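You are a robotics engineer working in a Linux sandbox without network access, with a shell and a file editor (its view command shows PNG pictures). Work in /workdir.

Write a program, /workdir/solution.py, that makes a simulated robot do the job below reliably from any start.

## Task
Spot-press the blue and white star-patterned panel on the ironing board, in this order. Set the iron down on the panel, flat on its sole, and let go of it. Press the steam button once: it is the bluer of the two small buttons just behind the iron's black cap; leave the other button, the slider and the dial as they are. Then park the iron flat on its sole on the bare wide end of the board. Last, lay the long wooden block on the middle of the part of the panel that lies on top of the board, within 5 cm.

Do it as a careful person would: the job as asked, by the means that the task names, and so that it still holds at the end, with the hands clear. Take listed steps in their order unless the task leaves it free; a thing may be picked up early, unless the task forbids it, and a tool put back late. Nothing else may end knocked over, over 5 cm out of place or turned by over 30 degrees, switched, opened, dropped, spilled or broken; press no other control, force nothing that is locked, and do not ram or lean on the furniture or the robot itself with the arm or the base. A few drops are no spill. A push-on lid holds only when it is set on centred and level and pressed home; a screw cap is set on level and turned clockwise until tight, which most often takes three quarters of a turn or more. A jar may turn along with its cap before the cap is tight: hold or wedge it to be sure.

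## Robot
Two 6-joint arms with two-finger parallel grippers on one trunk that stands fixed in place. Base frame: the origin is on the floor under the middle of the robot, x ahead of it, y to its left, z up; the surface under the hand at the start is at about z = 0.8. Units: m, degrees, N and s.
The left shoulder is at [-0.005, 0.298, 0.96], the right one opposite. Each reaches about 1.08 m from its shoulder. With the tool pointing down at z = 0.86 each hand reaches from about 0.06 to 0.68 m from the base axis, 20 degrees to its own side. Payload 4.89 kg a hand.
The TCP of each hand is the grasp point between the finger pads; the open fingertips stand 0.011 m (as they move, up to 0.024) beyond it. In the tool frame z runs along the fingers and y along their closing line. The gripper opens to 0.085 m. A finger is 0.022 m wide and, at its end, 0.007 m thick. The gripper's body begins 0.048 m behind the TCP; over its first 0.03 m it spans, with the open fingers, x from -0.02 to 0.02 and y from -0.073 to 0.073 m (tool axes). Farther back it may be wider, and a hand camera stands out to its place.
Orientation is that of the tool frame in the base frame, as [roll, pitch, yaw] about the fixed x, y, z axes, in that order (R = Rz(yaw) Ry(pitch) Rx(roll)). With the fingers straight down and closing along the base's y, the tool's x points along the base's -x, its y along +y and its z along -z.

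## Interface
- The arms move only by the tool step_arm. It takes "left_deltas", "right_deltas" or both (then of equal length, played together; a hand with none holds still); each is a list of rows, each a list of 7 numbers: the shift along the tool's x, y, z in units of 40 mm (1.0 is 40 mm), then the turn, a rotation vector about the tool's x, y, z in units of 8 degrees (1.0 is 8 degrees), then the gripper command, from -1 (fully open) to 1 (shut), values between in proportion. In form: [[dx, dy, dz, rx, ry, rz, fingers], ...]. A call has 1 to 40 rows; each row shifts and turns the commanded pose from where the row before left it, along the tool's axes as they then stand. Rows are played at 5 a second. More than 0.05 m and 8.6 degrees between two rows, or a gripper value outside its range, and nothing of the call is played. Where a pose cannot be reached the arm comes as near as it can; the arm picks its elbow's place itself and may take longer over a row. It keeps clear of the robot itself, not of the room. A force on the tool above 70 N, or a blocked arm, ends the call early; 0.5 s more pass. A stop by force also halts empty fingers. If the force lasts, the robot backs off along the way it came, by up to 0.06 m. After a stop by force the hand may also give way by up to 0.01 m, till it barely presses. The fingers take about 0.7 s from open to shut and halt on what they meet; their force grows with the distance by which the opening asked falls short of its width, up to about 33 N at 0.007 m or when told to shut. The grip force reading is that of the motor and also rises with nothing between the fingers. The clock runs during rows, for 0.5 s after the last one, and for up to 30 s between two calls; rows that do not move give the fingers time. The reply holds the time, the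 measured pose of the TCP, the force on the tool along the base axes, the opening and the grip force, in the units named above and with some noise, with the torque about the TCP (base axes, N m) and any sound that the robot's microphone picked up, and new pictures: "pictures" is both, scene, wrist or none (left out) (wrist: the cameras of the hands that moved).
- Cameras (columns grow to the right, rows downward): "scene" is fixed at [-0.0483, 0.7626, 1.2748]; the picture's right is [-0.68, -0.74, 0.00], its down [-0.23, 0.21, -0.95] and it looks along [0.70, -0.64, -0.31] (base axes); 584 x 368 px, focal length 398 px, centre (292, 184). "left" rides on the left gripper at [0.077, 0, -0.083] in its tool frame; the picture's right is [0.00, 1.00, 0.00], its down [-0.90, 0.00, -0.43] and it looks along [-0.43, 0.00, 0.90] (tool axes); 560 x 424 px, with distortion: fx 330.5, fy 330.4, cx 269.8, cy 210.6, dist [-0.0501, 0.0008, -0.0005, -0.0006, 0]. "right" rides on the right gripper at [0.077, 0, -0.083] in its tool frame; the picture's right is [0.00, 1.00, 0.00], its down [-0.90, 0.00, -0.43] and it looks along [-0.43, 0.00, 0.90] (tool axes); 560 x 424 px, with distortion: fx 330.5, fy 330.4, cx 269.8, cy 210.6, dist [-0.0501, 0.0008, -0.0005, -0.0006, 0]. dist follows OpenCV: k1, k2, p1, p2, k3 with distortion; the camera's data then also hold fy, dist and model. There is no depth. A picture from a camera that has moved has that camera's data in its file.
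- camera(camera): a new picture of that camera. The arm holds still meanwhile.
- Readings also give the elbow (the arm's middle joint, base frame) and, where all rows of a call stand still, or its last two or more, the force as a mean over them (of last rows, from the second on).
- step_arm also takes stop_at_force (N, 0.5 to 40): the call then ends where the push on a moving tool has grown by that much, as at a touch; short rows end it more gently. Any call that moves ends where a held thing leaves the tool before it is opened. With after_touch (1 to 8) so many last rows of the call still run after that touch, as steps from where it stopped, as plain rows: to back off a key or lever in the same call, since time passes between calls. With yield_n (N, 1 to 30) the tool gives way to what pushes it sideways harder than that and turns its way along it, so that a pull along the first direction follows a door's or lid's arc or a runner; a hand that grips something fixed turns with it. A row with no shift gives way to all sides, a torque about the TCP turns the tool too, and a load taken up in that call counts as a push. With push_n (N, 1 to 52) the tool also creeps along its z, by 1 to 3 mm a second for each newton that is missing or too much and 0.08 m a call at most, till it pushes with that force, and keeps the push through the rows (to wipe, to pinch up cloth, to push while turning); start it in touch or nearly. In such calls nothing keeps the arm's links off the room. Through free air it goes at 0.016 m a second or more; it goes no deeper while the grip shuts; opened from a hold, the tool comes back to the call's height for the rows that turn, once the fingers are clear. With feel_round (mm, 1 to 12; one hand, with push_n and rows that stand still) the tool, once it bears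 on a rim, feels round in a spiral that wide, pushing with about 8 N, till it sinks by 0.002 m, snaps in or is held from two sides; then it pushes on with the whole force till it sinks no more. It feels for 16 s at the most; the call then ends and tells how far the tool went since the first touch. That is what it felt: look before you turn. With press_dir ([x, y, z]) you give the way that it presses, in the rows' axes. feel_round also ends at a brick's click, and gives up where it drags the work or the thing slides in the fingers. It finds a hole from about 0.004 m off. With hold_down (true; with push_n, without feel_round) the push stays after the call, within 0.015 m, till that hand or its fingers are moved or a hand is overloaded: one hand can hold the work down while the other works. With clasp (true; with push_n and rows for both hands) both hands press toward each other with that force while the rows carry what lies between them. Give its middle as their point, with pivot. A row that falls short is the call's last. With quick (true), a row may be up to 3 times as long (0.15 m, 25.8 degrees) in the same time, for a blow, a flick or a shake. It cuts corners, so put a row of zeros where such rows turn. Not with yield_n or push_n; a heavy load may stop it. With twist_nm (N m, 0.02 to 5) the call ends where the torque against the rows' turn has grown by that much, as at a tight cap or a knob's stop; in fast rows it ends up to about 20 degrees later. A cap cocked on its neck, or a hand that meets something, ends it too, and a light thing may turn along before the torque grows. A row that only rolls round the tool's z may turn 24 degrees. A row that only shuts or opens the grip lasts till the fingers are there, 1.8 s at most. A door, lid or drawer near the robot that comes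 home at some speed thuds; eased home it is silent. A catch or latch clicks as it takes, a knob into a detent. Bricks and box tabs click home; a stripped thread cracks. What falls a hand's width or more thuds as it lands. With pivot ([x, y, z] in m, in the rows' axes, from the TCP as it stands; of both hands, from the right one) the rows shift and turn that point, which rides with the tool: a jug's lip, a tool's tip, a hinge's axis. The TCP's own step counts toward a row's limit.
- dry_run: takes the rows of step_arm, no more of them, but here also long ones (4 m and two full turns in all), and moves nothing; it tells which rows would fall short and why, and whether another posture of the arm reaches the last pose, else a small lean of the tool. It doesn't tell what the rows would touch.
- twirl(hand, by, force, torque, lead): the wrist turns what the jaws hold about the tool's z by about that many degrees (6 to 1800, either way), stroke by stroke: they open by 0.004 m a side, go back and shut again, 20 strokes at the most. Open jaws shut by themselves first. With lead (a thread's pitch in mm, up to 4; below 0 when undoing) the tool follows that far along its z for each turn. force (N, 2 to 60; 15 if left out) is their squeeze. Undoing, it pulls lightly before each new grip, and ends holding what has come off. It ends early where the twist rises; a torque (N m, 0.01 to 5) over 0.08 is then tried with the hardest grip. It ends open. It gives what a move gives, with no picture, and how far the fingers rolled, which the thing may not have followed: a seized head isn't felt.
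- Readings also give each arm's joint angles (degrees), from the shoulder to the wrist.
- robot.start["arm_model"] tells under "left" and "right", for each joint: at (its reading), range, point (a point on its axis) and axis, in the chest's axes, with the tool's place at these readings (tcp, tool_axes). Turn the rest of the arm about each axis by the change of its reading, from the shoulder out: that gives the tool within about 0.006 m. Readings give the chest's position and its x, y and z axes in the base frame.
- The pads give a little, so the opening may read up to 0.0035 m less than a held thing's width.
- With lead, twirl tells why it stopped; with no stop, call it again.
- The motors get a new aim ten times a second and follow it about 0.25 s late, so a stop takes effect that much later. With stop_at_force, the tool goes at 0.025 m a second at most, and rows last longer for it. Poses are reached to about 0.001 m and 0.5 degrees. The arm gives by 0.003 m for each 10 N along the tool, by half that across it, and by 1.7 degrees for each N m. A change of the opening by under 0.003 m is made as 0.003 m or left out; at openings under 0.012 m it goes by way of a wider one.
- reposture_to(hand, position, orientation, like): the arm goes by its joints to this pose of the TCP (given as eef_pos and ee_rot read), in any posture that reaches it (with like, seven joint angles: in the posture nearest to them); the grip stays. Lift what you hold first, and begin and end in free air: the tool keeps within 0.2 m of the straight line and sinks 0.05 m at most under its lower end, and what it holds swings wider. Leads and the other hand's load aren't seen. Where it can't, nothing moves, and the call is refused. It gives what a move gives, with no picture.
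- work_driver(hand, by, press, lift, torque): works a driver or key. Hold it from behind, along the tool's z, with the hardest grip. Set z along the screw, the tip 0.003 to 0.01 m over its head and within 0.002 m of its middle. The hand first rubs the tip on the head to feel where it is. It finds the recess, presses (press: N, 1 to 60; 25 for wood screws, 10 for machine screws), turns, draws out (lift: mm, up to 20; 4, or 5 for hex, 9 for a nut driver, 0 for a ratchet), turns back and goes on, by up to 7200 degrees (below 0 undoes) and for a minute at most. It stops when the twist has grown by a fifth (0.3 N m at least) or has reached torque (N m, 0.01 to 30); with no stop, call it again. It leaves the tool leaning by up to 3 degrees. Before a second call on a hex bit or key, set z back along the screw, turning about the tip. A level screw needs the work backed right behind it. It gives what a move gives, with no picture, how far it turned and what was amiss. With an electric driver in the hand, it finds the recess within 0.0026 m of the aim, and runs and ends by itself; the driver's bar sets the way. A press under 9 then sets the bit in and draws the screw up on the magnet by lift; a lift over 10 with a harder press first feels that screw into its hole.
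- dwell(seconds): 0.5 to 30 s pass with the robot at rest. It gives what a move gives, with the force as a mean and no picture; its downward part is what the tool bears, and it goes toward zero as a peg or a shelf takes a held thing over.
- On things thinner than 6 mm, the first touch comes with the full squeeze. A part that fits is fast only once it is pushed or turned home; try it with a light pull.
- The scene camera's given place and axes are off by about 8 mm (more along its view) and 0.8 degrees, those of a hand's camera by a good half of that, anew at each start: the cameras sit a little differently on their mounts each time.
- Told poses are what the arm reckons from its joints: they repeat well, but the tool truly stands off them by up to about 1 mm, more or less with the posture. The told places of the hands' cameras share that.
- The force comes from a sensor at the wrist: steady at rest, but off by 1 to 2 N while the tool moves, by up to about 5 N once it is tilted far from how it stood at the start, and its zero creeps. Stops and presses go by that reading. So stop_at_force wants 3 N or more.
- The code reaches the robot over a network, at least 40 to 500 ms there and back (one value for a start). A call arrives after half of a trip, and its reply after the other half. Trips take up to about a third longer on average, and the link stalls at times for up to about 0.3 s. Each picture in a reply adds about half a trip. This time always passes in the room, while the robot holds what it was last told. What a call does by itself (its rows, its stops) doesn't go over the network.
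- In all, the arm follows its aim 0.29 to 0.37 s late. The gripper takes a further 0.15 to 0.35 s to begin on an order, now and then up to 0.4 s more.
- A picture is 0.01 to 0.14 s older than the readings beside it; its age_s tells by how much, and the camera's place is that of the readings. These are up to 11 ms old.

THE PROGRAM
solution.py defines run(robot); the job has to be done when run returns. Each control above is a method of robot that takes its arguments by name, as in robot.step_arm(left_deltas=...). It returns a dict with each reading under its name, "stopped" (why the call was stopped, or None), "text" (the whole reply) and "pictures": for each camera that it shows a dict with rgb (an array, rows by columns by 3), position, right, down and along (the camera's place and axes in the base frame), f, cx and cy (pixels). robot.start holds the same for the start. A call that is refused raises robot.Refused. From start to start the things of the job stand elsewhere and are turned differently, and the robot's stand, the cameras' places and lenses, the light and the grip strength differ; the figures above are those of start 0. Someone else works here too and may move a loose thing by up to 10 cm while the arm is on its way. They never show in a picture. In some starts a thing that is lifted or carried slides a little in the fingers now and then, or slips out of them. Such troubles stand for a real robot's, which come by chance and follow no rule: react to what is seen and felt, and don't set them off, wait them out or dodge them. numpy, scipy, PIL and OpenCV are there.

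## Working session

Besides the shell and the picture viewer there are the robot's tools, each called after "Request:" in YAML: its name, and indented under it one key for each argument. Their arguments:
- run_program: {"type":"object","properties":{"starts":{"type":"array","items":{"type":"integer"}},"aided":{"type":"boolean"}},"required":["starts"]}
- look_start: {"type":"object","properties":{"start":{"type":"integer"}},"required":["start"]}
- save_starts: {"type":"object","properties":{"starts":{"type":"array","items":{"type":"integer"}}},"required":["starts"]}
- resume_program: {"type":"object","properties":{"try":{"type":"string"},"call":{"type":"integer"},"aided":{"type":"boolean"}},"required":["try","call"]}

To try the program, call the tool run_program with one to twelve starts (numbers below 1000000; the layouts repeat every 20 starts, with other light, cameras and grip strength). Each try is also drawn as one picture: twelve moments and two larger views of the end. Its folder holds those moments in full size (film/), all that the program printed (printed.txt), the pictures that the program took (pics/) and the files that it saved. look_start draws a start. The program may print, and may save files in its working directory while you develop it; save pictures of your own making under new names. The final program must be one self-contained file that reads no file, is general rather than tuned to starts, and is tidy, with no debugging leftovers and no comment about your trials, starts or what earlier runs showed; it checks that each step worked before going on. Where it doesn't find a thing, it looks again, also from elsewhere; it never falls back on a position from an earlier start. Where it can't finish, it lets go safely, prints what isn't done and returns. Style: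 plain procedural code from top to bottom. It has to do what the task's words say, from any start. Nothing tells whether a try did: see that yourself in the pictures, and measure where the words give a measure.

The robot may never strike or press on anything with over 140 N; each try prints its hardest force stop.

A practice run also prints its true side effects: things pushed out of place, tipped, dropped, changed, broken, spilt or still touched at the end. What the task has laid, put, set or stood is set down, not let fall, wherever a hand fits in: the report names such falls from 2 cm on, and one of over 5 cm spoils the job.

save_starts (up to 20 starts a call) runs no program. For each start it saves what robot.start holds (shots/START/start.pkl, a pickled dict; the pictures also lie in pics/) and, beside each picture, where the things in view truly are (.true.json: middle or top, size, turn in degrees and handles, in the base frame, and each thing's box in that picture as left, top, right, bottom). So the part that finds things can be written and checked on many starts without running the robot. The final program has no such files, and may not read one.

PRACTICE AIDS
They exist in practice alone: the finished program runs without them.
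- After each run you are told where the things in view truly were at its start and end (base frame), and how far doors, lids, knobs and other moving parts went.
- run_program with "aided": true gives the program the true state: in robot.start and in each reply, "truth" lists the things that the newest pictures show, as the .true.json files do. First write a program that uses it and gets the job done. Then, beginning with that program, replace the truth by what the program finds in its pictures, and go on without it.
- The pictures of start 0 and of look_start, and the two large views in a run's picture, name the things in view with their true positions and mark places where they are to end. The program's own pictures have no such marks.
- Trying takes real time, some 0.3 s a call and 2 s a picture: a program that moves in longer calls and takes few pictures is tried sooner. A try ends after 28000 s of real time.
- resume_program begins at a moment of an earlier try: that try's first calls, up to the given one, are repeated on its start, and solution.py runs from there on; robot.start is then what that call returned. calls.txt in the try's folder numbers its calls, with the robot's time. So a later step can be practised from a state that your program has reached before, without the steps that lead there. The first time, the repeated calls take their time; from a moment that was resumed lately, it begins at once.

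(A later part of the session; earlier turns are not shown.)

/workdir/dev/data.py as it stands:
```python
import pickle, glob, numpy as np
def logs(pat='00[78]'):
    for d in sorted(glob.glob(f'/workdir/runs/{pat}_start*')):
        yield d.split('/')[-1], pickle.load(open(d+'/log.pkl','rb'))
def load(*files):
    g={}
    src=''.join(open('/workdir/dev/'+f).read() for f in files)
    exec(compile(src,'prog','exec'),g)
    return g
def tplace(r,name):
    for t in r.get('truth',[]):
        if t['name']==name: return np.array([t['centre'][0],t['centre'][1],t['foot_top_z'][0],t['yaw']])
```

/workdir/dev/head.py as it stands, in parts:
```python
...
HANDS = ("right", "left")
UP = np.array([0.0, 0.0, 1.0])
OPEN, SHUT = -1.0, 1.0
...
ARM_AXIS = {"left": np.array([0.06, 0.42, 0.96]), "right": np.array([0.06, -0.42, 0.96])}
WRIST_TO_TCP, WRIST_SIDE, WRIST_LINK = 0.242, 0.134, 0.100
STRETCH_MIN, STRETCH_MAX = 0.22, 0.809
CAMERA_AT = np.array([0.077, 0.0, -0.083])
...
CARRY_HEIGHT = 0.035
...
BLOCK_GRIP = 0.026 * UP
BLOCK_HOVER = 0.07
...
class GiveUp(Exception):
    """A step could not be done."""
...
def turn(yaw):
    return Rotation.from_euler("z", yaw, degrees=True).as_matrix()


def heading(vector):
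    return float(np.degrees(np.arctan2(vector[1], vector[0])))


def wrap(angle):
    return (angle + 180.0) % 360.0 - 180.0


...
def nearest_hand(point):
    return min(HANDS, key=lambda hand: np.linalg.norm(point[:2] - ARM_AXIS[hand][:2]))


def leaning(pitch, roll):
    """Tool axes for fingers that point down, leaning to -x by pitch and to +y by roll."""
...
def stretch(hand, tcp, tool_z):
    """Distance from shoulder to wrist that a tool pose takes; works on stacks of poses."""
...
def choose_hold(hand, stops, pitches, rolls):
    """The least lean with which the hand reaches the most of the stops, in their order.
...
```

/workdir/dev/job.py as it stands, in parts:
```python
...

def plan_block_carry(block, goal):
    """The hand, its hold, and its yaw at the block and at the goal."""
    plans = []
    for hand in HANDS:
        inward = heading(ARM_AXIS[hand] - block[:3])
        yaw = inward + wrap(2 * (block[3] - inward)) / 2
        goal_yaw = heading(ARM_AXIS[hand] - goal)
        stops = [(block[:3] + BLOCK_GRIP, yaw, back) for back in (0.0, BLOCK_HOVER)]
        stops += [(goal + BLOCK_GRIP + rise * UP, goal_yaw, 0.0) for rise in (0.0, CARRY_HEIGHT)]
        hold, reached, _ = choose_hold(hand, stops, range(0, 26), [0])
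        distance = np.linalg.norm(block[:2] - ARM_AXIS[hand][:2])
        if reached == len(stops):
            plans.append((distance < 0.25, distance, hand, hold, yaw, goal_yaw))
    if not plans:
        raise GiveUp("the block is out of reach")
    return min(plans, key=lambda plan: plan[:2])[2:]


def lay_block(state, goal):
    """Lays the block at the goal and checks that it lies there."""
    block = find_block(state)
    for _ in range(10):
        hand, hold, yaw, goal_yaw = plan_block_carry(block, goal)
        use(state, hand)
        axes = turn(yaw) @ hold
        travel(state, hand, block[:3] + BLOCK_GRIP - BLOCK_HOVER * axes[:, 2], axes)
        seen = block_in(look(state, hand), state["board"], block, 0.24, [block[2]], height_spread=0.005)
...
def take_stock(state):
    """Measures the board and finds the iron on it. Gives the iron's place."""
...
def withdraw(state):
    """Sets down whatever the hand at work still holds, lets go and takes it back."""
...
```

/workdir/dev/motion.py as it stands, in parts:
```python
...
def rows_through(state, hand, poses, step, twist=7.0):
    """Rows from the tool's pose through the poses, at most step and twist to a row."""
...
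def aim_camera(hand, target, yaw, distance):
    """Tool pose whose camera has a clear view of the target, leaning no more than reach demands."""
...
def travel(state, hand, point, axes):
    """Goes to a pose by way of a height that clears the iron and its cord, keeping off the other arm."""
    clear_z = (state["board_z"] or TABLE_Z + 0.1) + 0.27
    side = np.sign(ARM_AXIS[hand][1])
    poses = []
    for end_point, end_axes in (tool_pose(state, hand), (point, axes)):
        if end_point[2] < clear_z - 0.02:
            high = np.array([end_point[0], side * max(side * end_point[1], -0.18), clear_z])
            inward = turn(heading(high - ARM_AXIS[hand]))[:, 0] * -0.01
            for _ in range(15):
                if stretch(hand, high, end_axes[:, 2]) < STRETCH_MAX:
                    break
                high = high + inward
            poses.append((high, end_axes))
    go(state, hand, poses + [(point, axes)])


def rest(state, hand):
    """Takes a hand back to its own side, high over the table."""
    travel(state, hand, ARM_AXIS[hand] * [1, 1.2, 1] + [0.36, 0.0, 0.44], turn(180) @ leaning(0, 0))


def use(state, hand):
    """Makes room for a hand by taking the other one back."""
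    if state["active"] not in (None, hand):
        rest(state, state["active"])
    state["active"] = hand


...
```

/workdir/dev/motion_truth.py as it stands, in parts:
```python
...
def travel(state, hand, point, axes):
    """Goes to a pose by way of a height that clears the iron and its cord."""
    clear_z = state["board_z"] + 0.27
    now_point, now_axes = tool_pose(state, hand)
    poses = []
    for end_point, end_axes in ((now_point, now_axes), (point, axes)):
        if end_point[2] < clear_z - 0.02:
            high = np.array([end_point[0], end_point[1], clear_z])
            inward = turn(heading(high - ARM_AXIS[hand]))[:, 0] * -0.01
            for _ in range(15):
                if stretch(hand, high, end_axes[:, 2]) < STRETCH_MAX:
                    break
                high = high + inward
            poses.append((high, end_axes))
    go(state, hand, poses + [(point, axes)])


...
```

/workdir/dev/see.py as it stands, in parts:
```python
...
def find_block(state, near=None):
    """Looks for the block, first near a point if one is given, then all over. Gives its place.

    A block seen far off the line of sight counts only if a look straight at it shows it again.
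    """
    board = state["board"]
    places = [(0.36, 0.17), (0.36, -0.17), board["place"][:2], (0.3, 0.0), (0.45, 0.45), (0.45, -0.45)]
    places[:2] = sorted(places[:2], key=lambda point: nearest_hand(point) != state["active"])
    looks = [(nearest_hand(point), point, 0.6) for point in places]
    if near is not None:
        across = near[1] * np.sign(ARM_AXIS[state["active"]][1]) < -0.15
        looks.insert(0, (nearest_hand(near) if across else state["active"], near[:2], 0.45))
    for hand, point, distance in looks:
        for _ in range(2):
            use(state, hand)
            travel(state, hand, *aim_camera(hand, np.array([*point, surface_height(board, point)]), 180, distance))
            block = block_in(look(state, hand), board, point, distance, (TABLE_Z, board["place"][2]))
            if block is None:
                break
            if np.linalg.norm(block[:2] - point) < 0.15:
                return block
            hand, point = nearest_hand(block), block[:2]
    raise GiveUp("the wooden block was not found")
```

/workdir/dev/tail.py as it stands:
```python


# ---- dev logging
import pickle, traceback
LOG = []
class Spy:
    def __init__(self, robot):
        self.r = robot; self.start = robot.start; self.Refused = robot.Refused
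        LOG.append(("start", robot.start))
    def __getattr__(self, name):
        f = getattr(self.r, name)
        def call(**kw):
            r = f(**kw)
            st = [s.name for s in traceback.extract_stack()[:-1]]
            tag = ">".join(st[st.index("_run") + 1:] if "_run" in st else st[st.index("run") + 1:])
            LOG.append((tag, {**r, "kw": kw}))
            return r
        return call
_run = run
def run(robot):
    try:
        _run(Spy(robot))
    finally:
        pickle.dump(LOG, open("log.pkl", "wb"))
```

Request:
run_program:
  starts: [3]
  aided: true

```text
start 3: the program ran to its end; ended at 299 s after 85 calls; force stops 0; side effects: none; picture: runs/012_start3/film.png
truly, at the start (base frame, m): steam iron middle [0.937, -0.355, 0.993], turned -79.0 degrees; ironing board top [0.835, 0.03, 0.9], turned -81.0 degrees; steam burst button middle [0.951, -0.375, 1.026], slid to -0.0 (shut 0.0, open 0.005); ironing board wide end top [0.75, 0.44, 0.9], turned -81.0 degrees; wooden clapper middle [0.316, -0.126, 0.822], turned 163.0 degrees
truly, at the end (base frame, m): steam iron middle [0.937, -0.355, 0.993], turned -79.0 degrees; ironing board top [0.835, 0.03, 0.9], turned -81.0 degrees; steam burst button middle [0.951, -0.375, 1.026], slid to -0.0 (shut 0.0, open 0.005); ironing board wide end top [0.75, 0.44, 0.9], turned -81.0 degrees; wooden clapper middle [0.316, -0.126, 0.822], turned 163.0 degrees
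truly, parts that move: steam burst button slides from 0 (shut) to 5 (open) mm: -0 at the start, -0 to -0 on the way, -0 at the end
[ 0.31  0.36  0.8  20.  ] right ok 8 [ 63.  50.   0.  54. 104.  90.  43.]
[  0.34   0.35   0.8  -20.  ] right ok 7 [ 60.  51.   0.  53. 104.  90. -99.]
[ 0.25  0.33  0.8  60.  ] FAIL the right arm does not reach [0.25  0.33  0.896] [0.2487, 0.2429, 1.053]
[ 0.23  0.3   0.8  90.  ] FAIL the right arm does not reach [0.23  0.3   0.896] [0.2266, 0.2069, 1.1103]
[0.23 0.3  0.8  0.  ] FAIL the right arm does not reach [0.23  0.3   0.896] [0.2278, 0.208, 1.0986]
[  0.24   0.36   0.8  120.  ] FAIL the right arm does not reach [0.24  0.36  0.896] [0.242, 0.261, 1.0433]
[ 0.28  0.38  0.8  90.  ] FAIL the right arm does not reach [0.28  0.38  0.896] [0.2805, 0.2948, 1.0075]
[ 0.23  0.2   0.8  45.  ] FAIL the right arm does not reach [0.23  0.2   0.896] [0.2309, 0.1914, 1.0147]
[  0.22   0.1    0.8  100.  ] left ok 6 [ 37. -15.   0. 143. 132.  86. -42.]
[0.22 0.   0.8  0.  ] right ok 6 [ 52.   3.   0. 126. 129.  90.  52.]
[ 0.45  0.42  0.8  80.  ] left ok 5 [-16.  -5.   0. 135. 132.  96.  64.]
[  0.31  -0.36   0.8  -20.  ] FAIL the left arm does not reach [ 0.303 -0.357  0.896] [0.3028, -0.3149, 0.967]
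[ 0.34 -0.35  0.8  20.  ] left ok 7 [  58.   51.    0.   52.  102.   84. -102.]
[  0.25  -0.33   0.8  -60.  ] FAIL the left arm does not reach [ 0.246 -0.324  0.896] [0.2436, -0.2355, 1.056]
[  0.23  -0.3    0.8  -90.  ] FAIL the left arm does not reach [ 0.23  -0.293  0.896] [0.2298, -0.2264, 1.0544]
[ 0.23 -0.3   0.8   0.  ] FAIL the left arm does not reach [ 0.223 -0.3    0.896] [0.2239, -0.1744, 1.171]
[   0.24   -0.36    0.8  -120.  ] FAIL the left arm does not reach [ 0.244 -0.354  0.896] [0.2469, -0.2636, 1.0361]
[  0.28  -0.38   0.8  -90.  ] FAIL the left arm does not reach [ 0.28  -0.373  0.896] [0.2786, -0.2945, 1.0119]
[  0.23  -0.2    0.8  -45.  ] FAIL the left arm does not reach [ 0.225 -0.195  0.896] [0.2221, -0.1875, 1.0223]
[   0.22   -0.1     0.8  -100.  ] right ok 5 [ 42. -11.   0. 138. 128.  90. -39.]
[ 0.22 -0.    0.8   0.  ] right ok 6 [ 52.   4.   0. 125. 129.  90.  52.]
[  0.45  -0.42   0.8  -80.  ] right ok 5 [-20.  -5.   0. 134. 129.  90.  60.]
```

```bash
cd /workdir/dev; python - <<'E'
import pickle
s=pickle.load(open('../shots/1/start.pkl','rb'))
m=s['arm_model']['left']
print(m.keys() if isinstance(m,dict) else m)
for k,v in m.items():
    print(k,v if k!='joints' else '')
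    if k=='joints':
        for j in v: print('  ',j)
E
python - <<'E'
import pickle,glob,numpy as np
A={'left':[],'right':[]}
for d in glob.glob('/workdir/runs/0[01][781]_start*'):
    for t,r in pickle.load(open(d+'/log.pkl','rb')):
        for h in A: A[h].append(r[h+'_joint angles'])
for h in A: print(h,np.min(A[h],0),np.max(A[h],0))
E
```

```text
dict_keys(['at', 'range', 'point', 'axis', 'slides', 'tcp', 'tool_axes'])
at [21.51, -12.22, 0.0, 78.18, 65.99, 89.98, 21.46]
range [[-170.0, 170.0], [-95.0, 112.0], [0.0, 0.0], [2.0, 164.0], [-66.0, 273.0], [-170.0, 170.0], [-175.0, 175.0]]
point [[0.06, 0.42, 0.0], [0.0094, 0.2916, 0.0], [0.0094, 0.2916, 0.0], [-0.0262, 0.4465, 0.4154], [0.3068, 0.3152, 0.575], [0.2603, 0.197, 0.575], [0.3533, 0.1603, 0.4751]]
axis [[0.0, 0.0, -1.0], [0.3667, 0.9303, 0.0], [0.0, 0.0, 0.0], [0.3667, 0.9303, 0.0], [-0.3667, -0.9303, 0.0], [0.9303, -0.3667, 0.0005], [-0.0003, 0.0005, 1.0]]
slides [False, False, False, False, False, False, False]
tcp [0.3534, 0.1602, 0.333]
tool_axes [[-1.0, 0.0009, -0.0003], [0.0009, 1.0, -0.0005], [0.0003, -0.0005, -1.0]]
left [ -34.8  -26.5    0.    16.1   62.4   67.9 -111.4] [ 68.1  66.1   0.  144.6 144.6 101.1  67. ]
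right [ -63.1  -18.9    0.    11.9   61.    67.1 -120.5] [ 59.2  65.9   0.  141.5 152.3 102.3  49.7]
```

```bash
cd /workdir/dev; cat > exp.py <<'E'


def run(robot):
    state = {"robot": robot, "reading": robot.start, "active": "left", "board": None, "board_z": None,
        "grip": {hand: OPEN for hand in HANDS}, "cameras": {hand: {"share": 0.0} for hand in HANDS}}
    rest(state, "right")
    hand = "left"
    travel(state, hand, np.array([0.42, 0.25, 0.95]), turn(180) @ leaning(0, 0))
    first = True
    for x, y in ((0.31, 0.36), (0.29, 0.22), (0.27, 0.27), (0.25, 0.33), (0.23, 0.3), (0.23, 0.2), (0.22, 0.38)):
        inward = heading(ARM_AXIS[hand] - [x, y, 0])
        out = []
        for off in (0, 45, 85, -45, -85):
            for pitch in (8, 0, -15, -30):
                axes = turn(inward + off) @ leaning(pitch, 0)
                p = np.array([x, y, 0.826])
                r = robot.dry_run(left_deltas=rows_through(state, hand, [(p - 0.07 * axes[:, 2], axes), (p, axes)], 0.035))
                short = "short" in r["text"] and "none" not in r["text"].lower() and "no row" not in r["text"].lower()
                if first or (x, off, pitch) == (0.22, 0, 8):
                    print(r["text"][:400]); first = False
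                out.append(f"{off}/{pitch}:{stretch(hand, p, axes[:, 2]):.2f}:{len(r['text'])}")
        print((x, y), " ".join(out))
E
cat head.py motion.py see.py job.py exp.py > ../solution.py; python -m py_compile ../solution.py
```

```text
(no output)
```

Request:
run_program:
  starts: [3]
  aided: true

```text
start 3: the program ran to its end; ended at 17 s after 142 calls; force stops 0; side effects: none; picture: runs/013_start3/film.png
truly, at the start (base frame, m): steam iron middle [0.937, -0.355, 0.993], turned -79.0 degrees; ironing board top [0.835, 0.03, 0.9], turned -81.0 degrees; steam burst button middle [0.951, -0.375, 1.026], slid to -0.0 (shut 0.0, open 0.005); ironing board wide end top [0.75, 0.44, 0.9], turned -81.0 degrees; wooden clapper middle [0.316, -0.126, 0.822], turned 163.0 degrees
truly, at the end (base frame, m): steam iron middle [0.937, -0.355, 0.993], turned -79.0 degrees; ironing board top [0.835, 0.03, 0.9], turned -81.0 degrees; steam burst button middle [0.951, -0.375, 1.026], slid to -0.0 (shut 0.0, open 0.005); ironing board wide end top [0.75, 0.44, 0.9], turned -81.0 degrees; wooden clapper middle [0.316, -0.126, 0.822], turned 163.0 degrees; cutting mat middle [0.672, 0.206, 0.801], turned -80.0 degrees
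truly, parts that move: steam burst button slides from 0 (shut) to 5 (open) mm: -0 at the start, -0 to -0 on the way, -0 at the end
re reaches the last pose from here; it does with the tool turned by [-8.0, 13.0, -1.0] degrees about the base axes)
(0.31, 0.36) 0/8:0.12:245 0/0:0.16:21 0/-15:0.23:21 0/-30:0.29:21 45/8:0.13:241 45/0:0.16:21 45/-15:0.22:21 45/-30:0.27:21 85/8:0.15:21 85/0:0.16:21 85/-15:0.18:21 85/-30:0.21:21 -45/8:0.14:244 -45/0:0.16:21 -45/-15:0.21:21 -45/-30:0.26:21 -85/8:0.16:21 -85/0:0.16:21 -85/-15:0.16:21 -85/-30:0.18:21
(0.29, 0.22) 0/8:0.17:21 0/0:0.20:21 0/-15:0.27:21 0/-30:0.34:21 45/8:0.18:21 45/0:0.20:21 45/-15:0.26:21 45/-30:0.32:21 85/8:0.20:21 85/0:0.20:21 85/-15:0.22:21 85/-30:0.25:21 -45/8:0.18:21 -45/0:0.20:21 -45/-15:0.25:21 -45/-30:0.30:21 -85/8:0.21:21 -85/0:0.20:21 -85/-15:0.21:21 -85/-30:0.22:21
(0.27, 0.27) 0/8:0.12:245 0/0:0.16:21 0/-15:0.23:21 0/-30:0.29:21 45/8:0.13:241 45/0:0.16:21 45/-15:0.22:21 45/-30:0.27:21 85/8:0.16:21 85/0:0.16:21 85/-15:0.18:21 85/-30:0.21:21 -45/8:0.14:244 -45/0:0.16:21 -45/-15:0.21:21 -45/-30:0.26:21 -85/8:0.17:21 -85/0:0.16:21 -85/-15:0.17:21 -85/-30:0.18:21
(0.25, 0.33) 0/8:0.10:246 0/0:0.12:241 0/-15:0.19:21 0/-30:0.25:21 45/8:0.10:246 45/0:0.12:246 45/-15:0.18:21 45/-30:0.23:21 85/8:0.12:168 85/0:0.12:243 85/-15:0.15:244 85/-30:0.17:243 -45/8:0.11:252 -45/0:0.12:246 -45/-15:0.16:21 -45/-30:0.21:21 -85/8:0.13:243 -85/0:0.12:242 -85/-15:0.12:242 -85/-30:0.14:242
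(0.23, 0.3) 0/8:0.10:247 0/0:0.12:241 0/-15:0.18:21 0/-30:0.24:21 45/8:0.10:245 45/0:0.12:247 45/-15:0.17:21 45/-30:0.23:21 85/8:0.11:165 85/0:0.12:243 85/-15:0.15:246 85/-30:0.17:244 -45/8:0.11:252 -45/0:0.12:247 -45/-15:0.16:21 -45/-30:0.21:21 -85/8:0.13:247 -85/0:0.12:242 -85/-15:0.12:242 -85/-30:0.13:241
(0.23, 0.2) 0/8:0.14:244 0/0:0.18:21 0/-15:0.25:21 0/-30:0.31:21 45/8:0.15:21 45/0:0.18:21 45/-15:0.24:21 45/-30:0.29:21 85/8:0.17:21 85/0:0.18:21 85/-15:0.20:21 85/-30:0.22:21 -45/8:0.16:21 -45/0:0.18:21 -45/-15:0.23:21 -45/-30:0.28:21 -85/8:0.18:21 -85/0:0.18:21 -85/-15:0.18:21 -85/-30:0.20:21
left hand would fall short: row 6, 7, 8, 9, 10 (row 6: the arm would meet the robot's body; short by 0.008 m and 1.0 degrees; no clear posture reaches the last pose from here; it does with the tool turned by [7.0, 29.0, 0.0] degrees about the base axes)
(0.22, 0.38) 0/8:0.15:253 0/0:0.11:248 0/-15:0.15:241 0/-30:0.20:21 45/8:0.10:253 45/0:0.11:249 45/-15:0.14:247 45/-30:0.19:241 85/8:0.10:255 85/0:0.11:255 85/-15:0.13:257 85/-30:0.15:257 -45/8:0.12:251 -45/0:0.11:248 -45/-15:0.13:243 -45/-30:0.17:21 -85/8:0.12:259 -85/0:0.11:255 -85/-15:0.09:168 -85/-30:0.10:168
```

```bash
cd /workdir/dev; python - <<'E'
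s=open('motion.py').read()
s=s.replace('''clears the iron and its cord, keeping off the other arm."""''','''clears the iron and its cord."""''')
s=s.replace('''    side = np.sign(ARM_AXIS[hand][1])
    poses = []''','''    poses = []''')
s=s.replace("np.array([end_point[0], side * max(side * end_point[1], -0.18), clear_z])","np.array([*end_point[:2], clear_z])")
s=s.replace("[0.36, 0.0, 0.44]","[0.36, 0.0, 0.32]")
open('motion.py','w').write(s)
s=open('see.py').read()
s=s.replace('''        across = near[1] * np.sign(ARM_AXIS[state["active"]][1]) < -0.15
        looks.insert(0, (nearest_hand(near) if across else state["active"], near[:2], 0.45))''','''        looks.insert(0, (state["active"], near[:2], 0.45))''')
open('see.py','w').write(s)
s=open('head.py').read()
s=s.replace("STRETCH_MIN, STRETCH_MAX = 0.22, 0.809","STRETCH_MIN, STRETCH_MAX = 0.165, 0.809")
open('head.py','w').write(s)
s=open('job.py').read()
a=s.index('def plan_block_carry('); b=s.index('def lay_block(')
s=s[:a]+'''def plan_block_carry(block, goal):
    """The hand, its hold, and its yaw at the block and at the goal.

    Close to its shoulder the hand leans inward, and swings round on the way to lean outward at the goal.
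    """
    hand = nearest_hand(block)
    inward = heading(ARM_AXIS[hand] - block[:3])
    askew = wrap(2 * (block[3] - inward)) / 2
    for pitches, swing in ((range(0, 26), 0.0), (range(-30, 0), np.copysign(130.0, askew))):
        goal_yaw = heading(ARM_AXIS[hand] - goal) + swing
        stops = [(block[:3] + BLOCK_GRIP, inward + askew, back) for back in (0.0, BLOCK_HOVER)]
        stops += [(goal + BLOCK_GRIP + rise * UP, goal_yaw, 0.0) for rise in (0.0, CARRY_HEIGHT)]
        hold, reached, _ = choose_hold(hand, stops, pitches, [0])
        if reached == len(stops):
            return hand, hold, inward + askew, goal_yaw
    raise GiveUp("the block is out of reach")


'''+s[b:]
open('job.py','w').write(s)
E
cat > t12.py <<'E'
from data import *; import json
g=load('head.py','motion.py','see.py','job.py'); globals().update(g)
rng=np.random.default_rng(0)
inw=[];none=[];N=0;ang=[]
for s in range(20):
    T={}
    for f in glob.glob(f'/workdir/shots/{s}/**/*.true.json',recursive=True):
        j=json.load(open(f)); j=j if isinstance(j,list) else j.get('things',j)
        for t in j: T[t['name']]=t
    b=T['wooden clapper']; P=np.array([*b['centre'][:2],0.8,b['yaw']]); goal=np.array(T['ironing board']['top'])+[0.017,-0.008,0]
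    h,hold,yaw,gy=plan_block_carry(P,goal)
    print(s,h[0],round(np.degrees(np.arcsin(-hold[0,2]))),end='; ')
    for k in range(60):
        d=rng.normal(size=2); d*=0.1*rng.random()**.5/np.linalg.norm(d); Q=P+[*d,0,rng.normal()*10]
        if Q[0]<0.23: continue
        N+=1
        try:
            h,hold,yaw,gy=plan_block_carry(Q,goal)
            if hold[0,2]>0:
                inw.append([*Q,np.degrees(np.arcsin(-hold[0,2]))])
                B=turn(gy)@hold; C=aim_camera(h,goal,180,0.45)[1]
                rv=Rotation.from_matrix(C@B.T).as_rotvec(degrees=True)
                want=-wrap(gy-heading(ARM_AXIS[h]-goal))
                ang.append([gy-yaw,wrap(gy-yaw),rv[2]*np.sign(want),np.linalg.norm(rv)])
        except GiveUp: none.append(Q)
print(N,len(inw),len(none)); np.set_printoptions(suppress=True); print(np.array(inw)[:,4].min(),np.array(inw)[:,4].max()); print(np.array(none).round(2)[:14]); a=np.array(ang); print(abs(a[:,1]).max(),a.min(0),a.max(0))
E
python t12.py
```

```text
0 l 0; 1 l 6; 2 r 6; 3 r 6; 4 r 0; 5 r 0; 6 l 0; 7 r 0; 8 r 0; 9 r 6; 10 r 6; 11 r 0; 12 r 0; 13 l 0; 14 r 0; 15 l 3; 16 l 6; 17 l 0; 18 r 0; 19 r 0; 1141 73 0
-16.000000000000004 -1.0
[]
138.05627044121186 [-138.05627044 -138.05627044   95.03781693   97.05027715] [130.98585769 130.98585769 162.38721582 164.32758662]
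```

```bash
cd /workdir/dev; cat > exp.py <<'E'


def run(robot):
    global STRETCH_MIN
    state = {"robot": robot, "reading": robot.start, "active": "left", "board": None, "board_z": None,
        "grip": {hand: OPEN for hand in HANDS}, "cameras": {hand: {"share": 0.0} for hand in HANDS}}
    rest(state, "right")
    take_stock(state)
    rng = np.random.default_rng(int(1e4 * robot.start["left_eef_pos"][0]))
    for hand in HANDS:
        side = np.sign(ARM_AXIS[hand][1])
        use(state, hand)
        travel(state, hand, np.array([0.4, 0.22 * side, 0.98]), turn(180) @ leaning(0, 0))
        bad = 0
        for k in range(15):
            block = np.array([rng.uniform(0.23, 0.32), side * rng.uniform(0.18, 0.33), 0.8, rng.uniform(0, 180)])
            try:
                _, hold, yaw, gy = plan_block_carry(block, state["board"]["place"][:3])
            except GiveUp:
                print("no plan", block.round(2)); continue
            axes = turn(yaw) @ hold; p = block[:3] + BLOCK_GRIP; q = state["board"]["place"][:3] + BLOCK_GRIP + CARRY_HEIGHT * UP
            rows = rows_through(state, hand, [(p - 0.07 * axes[:, 2], axes), (p, axes), (np.array([*p[:2], q[2]]), axes), (q, turn(gy) @ hold)], 0.05, 12)
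            r = robot.dry_run(**{hand + "_deltas": rows[:40]})
            if len(r["text"]) > 25:
                print(block.round(2), round(np.degrees(np.arcsin(-hold[0, 2]))), len(rows), r["text"][:150])
    STRETCH_MIN = 0.27
    lay_block(state, state["board"]["place"][:3])
    withdraw(state)
E
cat head.py motion.py see.py job.py exp.py tail.py > ../solution.py; python -m py_compile ../solution.py
```

```text
(no output)
```

Request:
run_program:
  starts: [1,2,8,19]
  aided: true

```text
start 1: the program ran to its end; ended at 85 s after 61 calls; force stops 0; side effects: none; picture: runs/014_start1/film.png
truly, at the start (base frame, m): steam iron middle [0.821, -0.394, 0.994], turned -94.0 degrees; ironing board top [0.835, -0.02, 0.9], turned -81.0 degrees; steam burst button middle [0.83, -0.417, 1.026], slid to -0.0 (shut 0.0, open 0.005); ironing board wide end top [0.75, 0.39, 0.9], turned -81.0 degrees; wooden clapper middle [0.322, 0.274, 0.822], turned 31.0 degrees; steam slider middle [0.822, -0.391, 1.031], slid to 0.012 (shut 0.0, open 0.012); spray button middle [0.81, -0.416, 1.026], slid to -0.0 (shut 0.0, open 0.005); iron filler cap middle [0.817, -0.457, 1.027], turned -94.0 degrees; heat dial middle [0.821, -0.366, 0.965], turned to 0.0 degrees (shut 0.0, open 120.0)
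truly, at the end (base frame, m): steam iron middle [0.821, -0.394, 0.994], turned -94.0 degrees; ironing board top [0.835, -0.02, 0.9], turned -81.0 degrees; steam burst button middle [0.83, -0.417, 1.026], slid to -0.0 (shut 0.0, open 0.005); ironing board wide end top [0.75, 0.39, 0.9], turned -81.0 degrees; wooden clapper middle [0.86, -0.02, 0.923], turned 101.0 degrees
truly, parts that move: steam burst button slides from 0 (shut) to 5 (open) mm: -0 at the start, -0 to -0 on the way, -0 at the end; steam slider slides from 0 (shut) to 12 (open) mm: 12 at the start, 12 to 12 on the way, 12 at the end; spray button slides from 0 (shut) to 5 (open) mm: -0 at the start, -0 to -0 on the way, -0 at the end; heat dial turns from 0 (shut) to 120 (open) degrees: 0 at the start, 0 to 0 on the way, 0 at the end
[  0.24  -0.32   0.8  131.34] -24 24 right hand would fall short: row 6, 7, 8, 10 (row 6: the arm would meet the robot's body; short by 0.009 m and 0.0 degrees; another posture of the arm

start 2: the program ran to its end; ended at 96 s after 63 calls; force stops 0; side effects: none; picture: runs/014_start2/film.png
truly, at the start (base frame, m): steam iron middle [0.898, -0.324, 0.994], turned -80.0 degrees; ironing board top [0.835, 0.03, 0.9], turned -80.0 degrees; steam burst button middle [0.912, -0.344, 1.026], slid to -0.0 (shut 0.0, open 0.005); ironing board wide end top [0.75, 0.44, 0.9], turned -80.0 degrees; wooden clapper middle [0.294, -0.218, 0.822], turned -103.0 degrees
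truly, at the end (base frame, m): steam iron middle [0.898, -0.324, 0.994], turned -80.0 degrees; ironing board top [0.835, 0.03, 0.9], turned -80.0 degrees; steam burst button middle [0.912, -0.344, 1.026], slid to -0.0 (shut 0.0, open 0.005); ironing board wide end top [0.75, 0.44, 0.9], turned -80.0 degrees; wooden clapper middle [0.856, 0.028, 0.923], turned -21.0 degrees
truly, parts that move: steam burst button slides from 0 (shut) to 5 (open) mm: -0 at the start, -0 to -0 on the way, -0 at the end; steam slider slides from 0 (shut) to 12 (open) mm: 12 at the start, 12 to 12 on the way, 12 at the end; spray button slides from 0 (shut) to 5 (open) mm: -0 at the start, -0 to -0 on the way, -0 at the end; heat dial turns from 0 (shut) to 120 (open) degrees: 0 at the start, 0 to 0 on the way, 0 at the end

start 8: the program ran to its end; ended at 108 s after 63 calls; force stops 0; side effects: none; picture: runs/014_start8/film.png
truly, at the start (base frame, m): steam iron middle [0.95, -0.439, 0.993], turned -79.0 degrees; ironing board top [0.835, -0.07, 0.9], turned -80.0 degrees; steam burst button middle [0.964, -0.459, 1.026], slid to -0.0 (shut 0.0, open 0.005); ironing board wide end top [0.75, 0.34, 0.9], turned -80.0 degrees; wooden clapper middle [0.319, -0.236, 0.822], turned -175.0 degrees
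truly, at the end (base frame, m): steam iron middle [0.95, -0.439, 0.993], turned -79.0 degrees; ironing board top [0.835, -0.07, 0.9], turned -80.0 degrees; steam burst button middle [0.964, -0.459, 1.026], slid to -0.0 (shut 0.0, open 0.005); ironing board wide end top [0.75, 0.34, 0.9], turned -80.0 degrees; wooden clapper middle [0.852, -0.077, 0.923], turned 73.0 degrees
truly, parts that move: steam burst button slides from 0 (shut) to 5 (open) mm: -0 at the start, -0 to -0 on the way, -0 at the end; steam slider slides from 0 (shut) to 12 (open) mm: 12 at the start, 12 to 12 on the way, 12 at the end; spray button slides from 0 (shut) to 5 (open) mm: -0 at the start, -0 to -0 on the way, -0 at the end; heat dial turns from 0 (shut) to 120 (open) degrees: 0 at the start, 0 to 0 on the way, 0 at the end
[  0.23  -0.32   0.8  163.34] -15 24 right hand would fall short: row 7 (row 7: the arm would meet the robot's body; short by 0.032 m and 0.0 degrees; another posture of the arm reaches t

start 19: the program ran to its end; ended at 102 s after 63 calls; force stops 0; side effects: none; picture: runs/014_start19/film.png
truly, at the start (base frame, m): steam iron middle [0.921, -0.409, 0.994], turned -98.0 degrees; ironing board top [0.785, -0.07, 0.9], turned -81.0 degrees; steam burst button middle [0.927, -0.433, 1.026], slid to -0.0 (shut 0.0, open 0.005); ironing board wide end top [0.7, 0.34, 0.9], turned -81.0 degrees; wooden clapper middle [0.321, -0.261, 0.822], turned 26.0 degrees; spray button middle [0.908, -0.43, 1.026], slid to -0.0 (shut 0.0, open 0.005); cutting mat middle [0.622, 0.106, 0.801], turned -80.0 degrees; steam slider middle [0.921, -0.406, 1.031], slid to 0.012 (shut 0.0, open 0.012); iron filler cap middle [0.912, -0.472, 1.027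], turned -98.0 degrees
truly, at the end (base frame, m): steam iron middle [0.92, -0.409, 0.994], turned -98.0 degrees; ironing board top [0.785, -0.07, 0.9], turned -81.0 degrees; ironing board wide end top [0.7, 0.34, 0.9], turned -81.0 degrees; wooden clapper middle [0.814, -0.077, 0.923], turned -105.0 degrees
truly, parts that move: steam burst button slides from 0 (shut) to 5 (open) mm: -0 at the start, -0 to -0 on the way, -0 at the end; spray button slides from 0 (shut) to 5 (open) mm: -0 at the start, -0 to -0 on the way, -0 at the end; steam slider slides from 0 (shut) to 12 (open) mm: 12 at the start, 12 to 12 on the way, 12 at the end; heat dial turns from 0 (shut) to 120 (open) degrees: 0 at the start, 0 to 0 on the way, 0 at the end
```

```bash
cd /workdir/dev; cat head.py motion.py see.py job.py tail.py > ../solution.py; python -m py_compile ../solution.py
```

```text
(no output)
```

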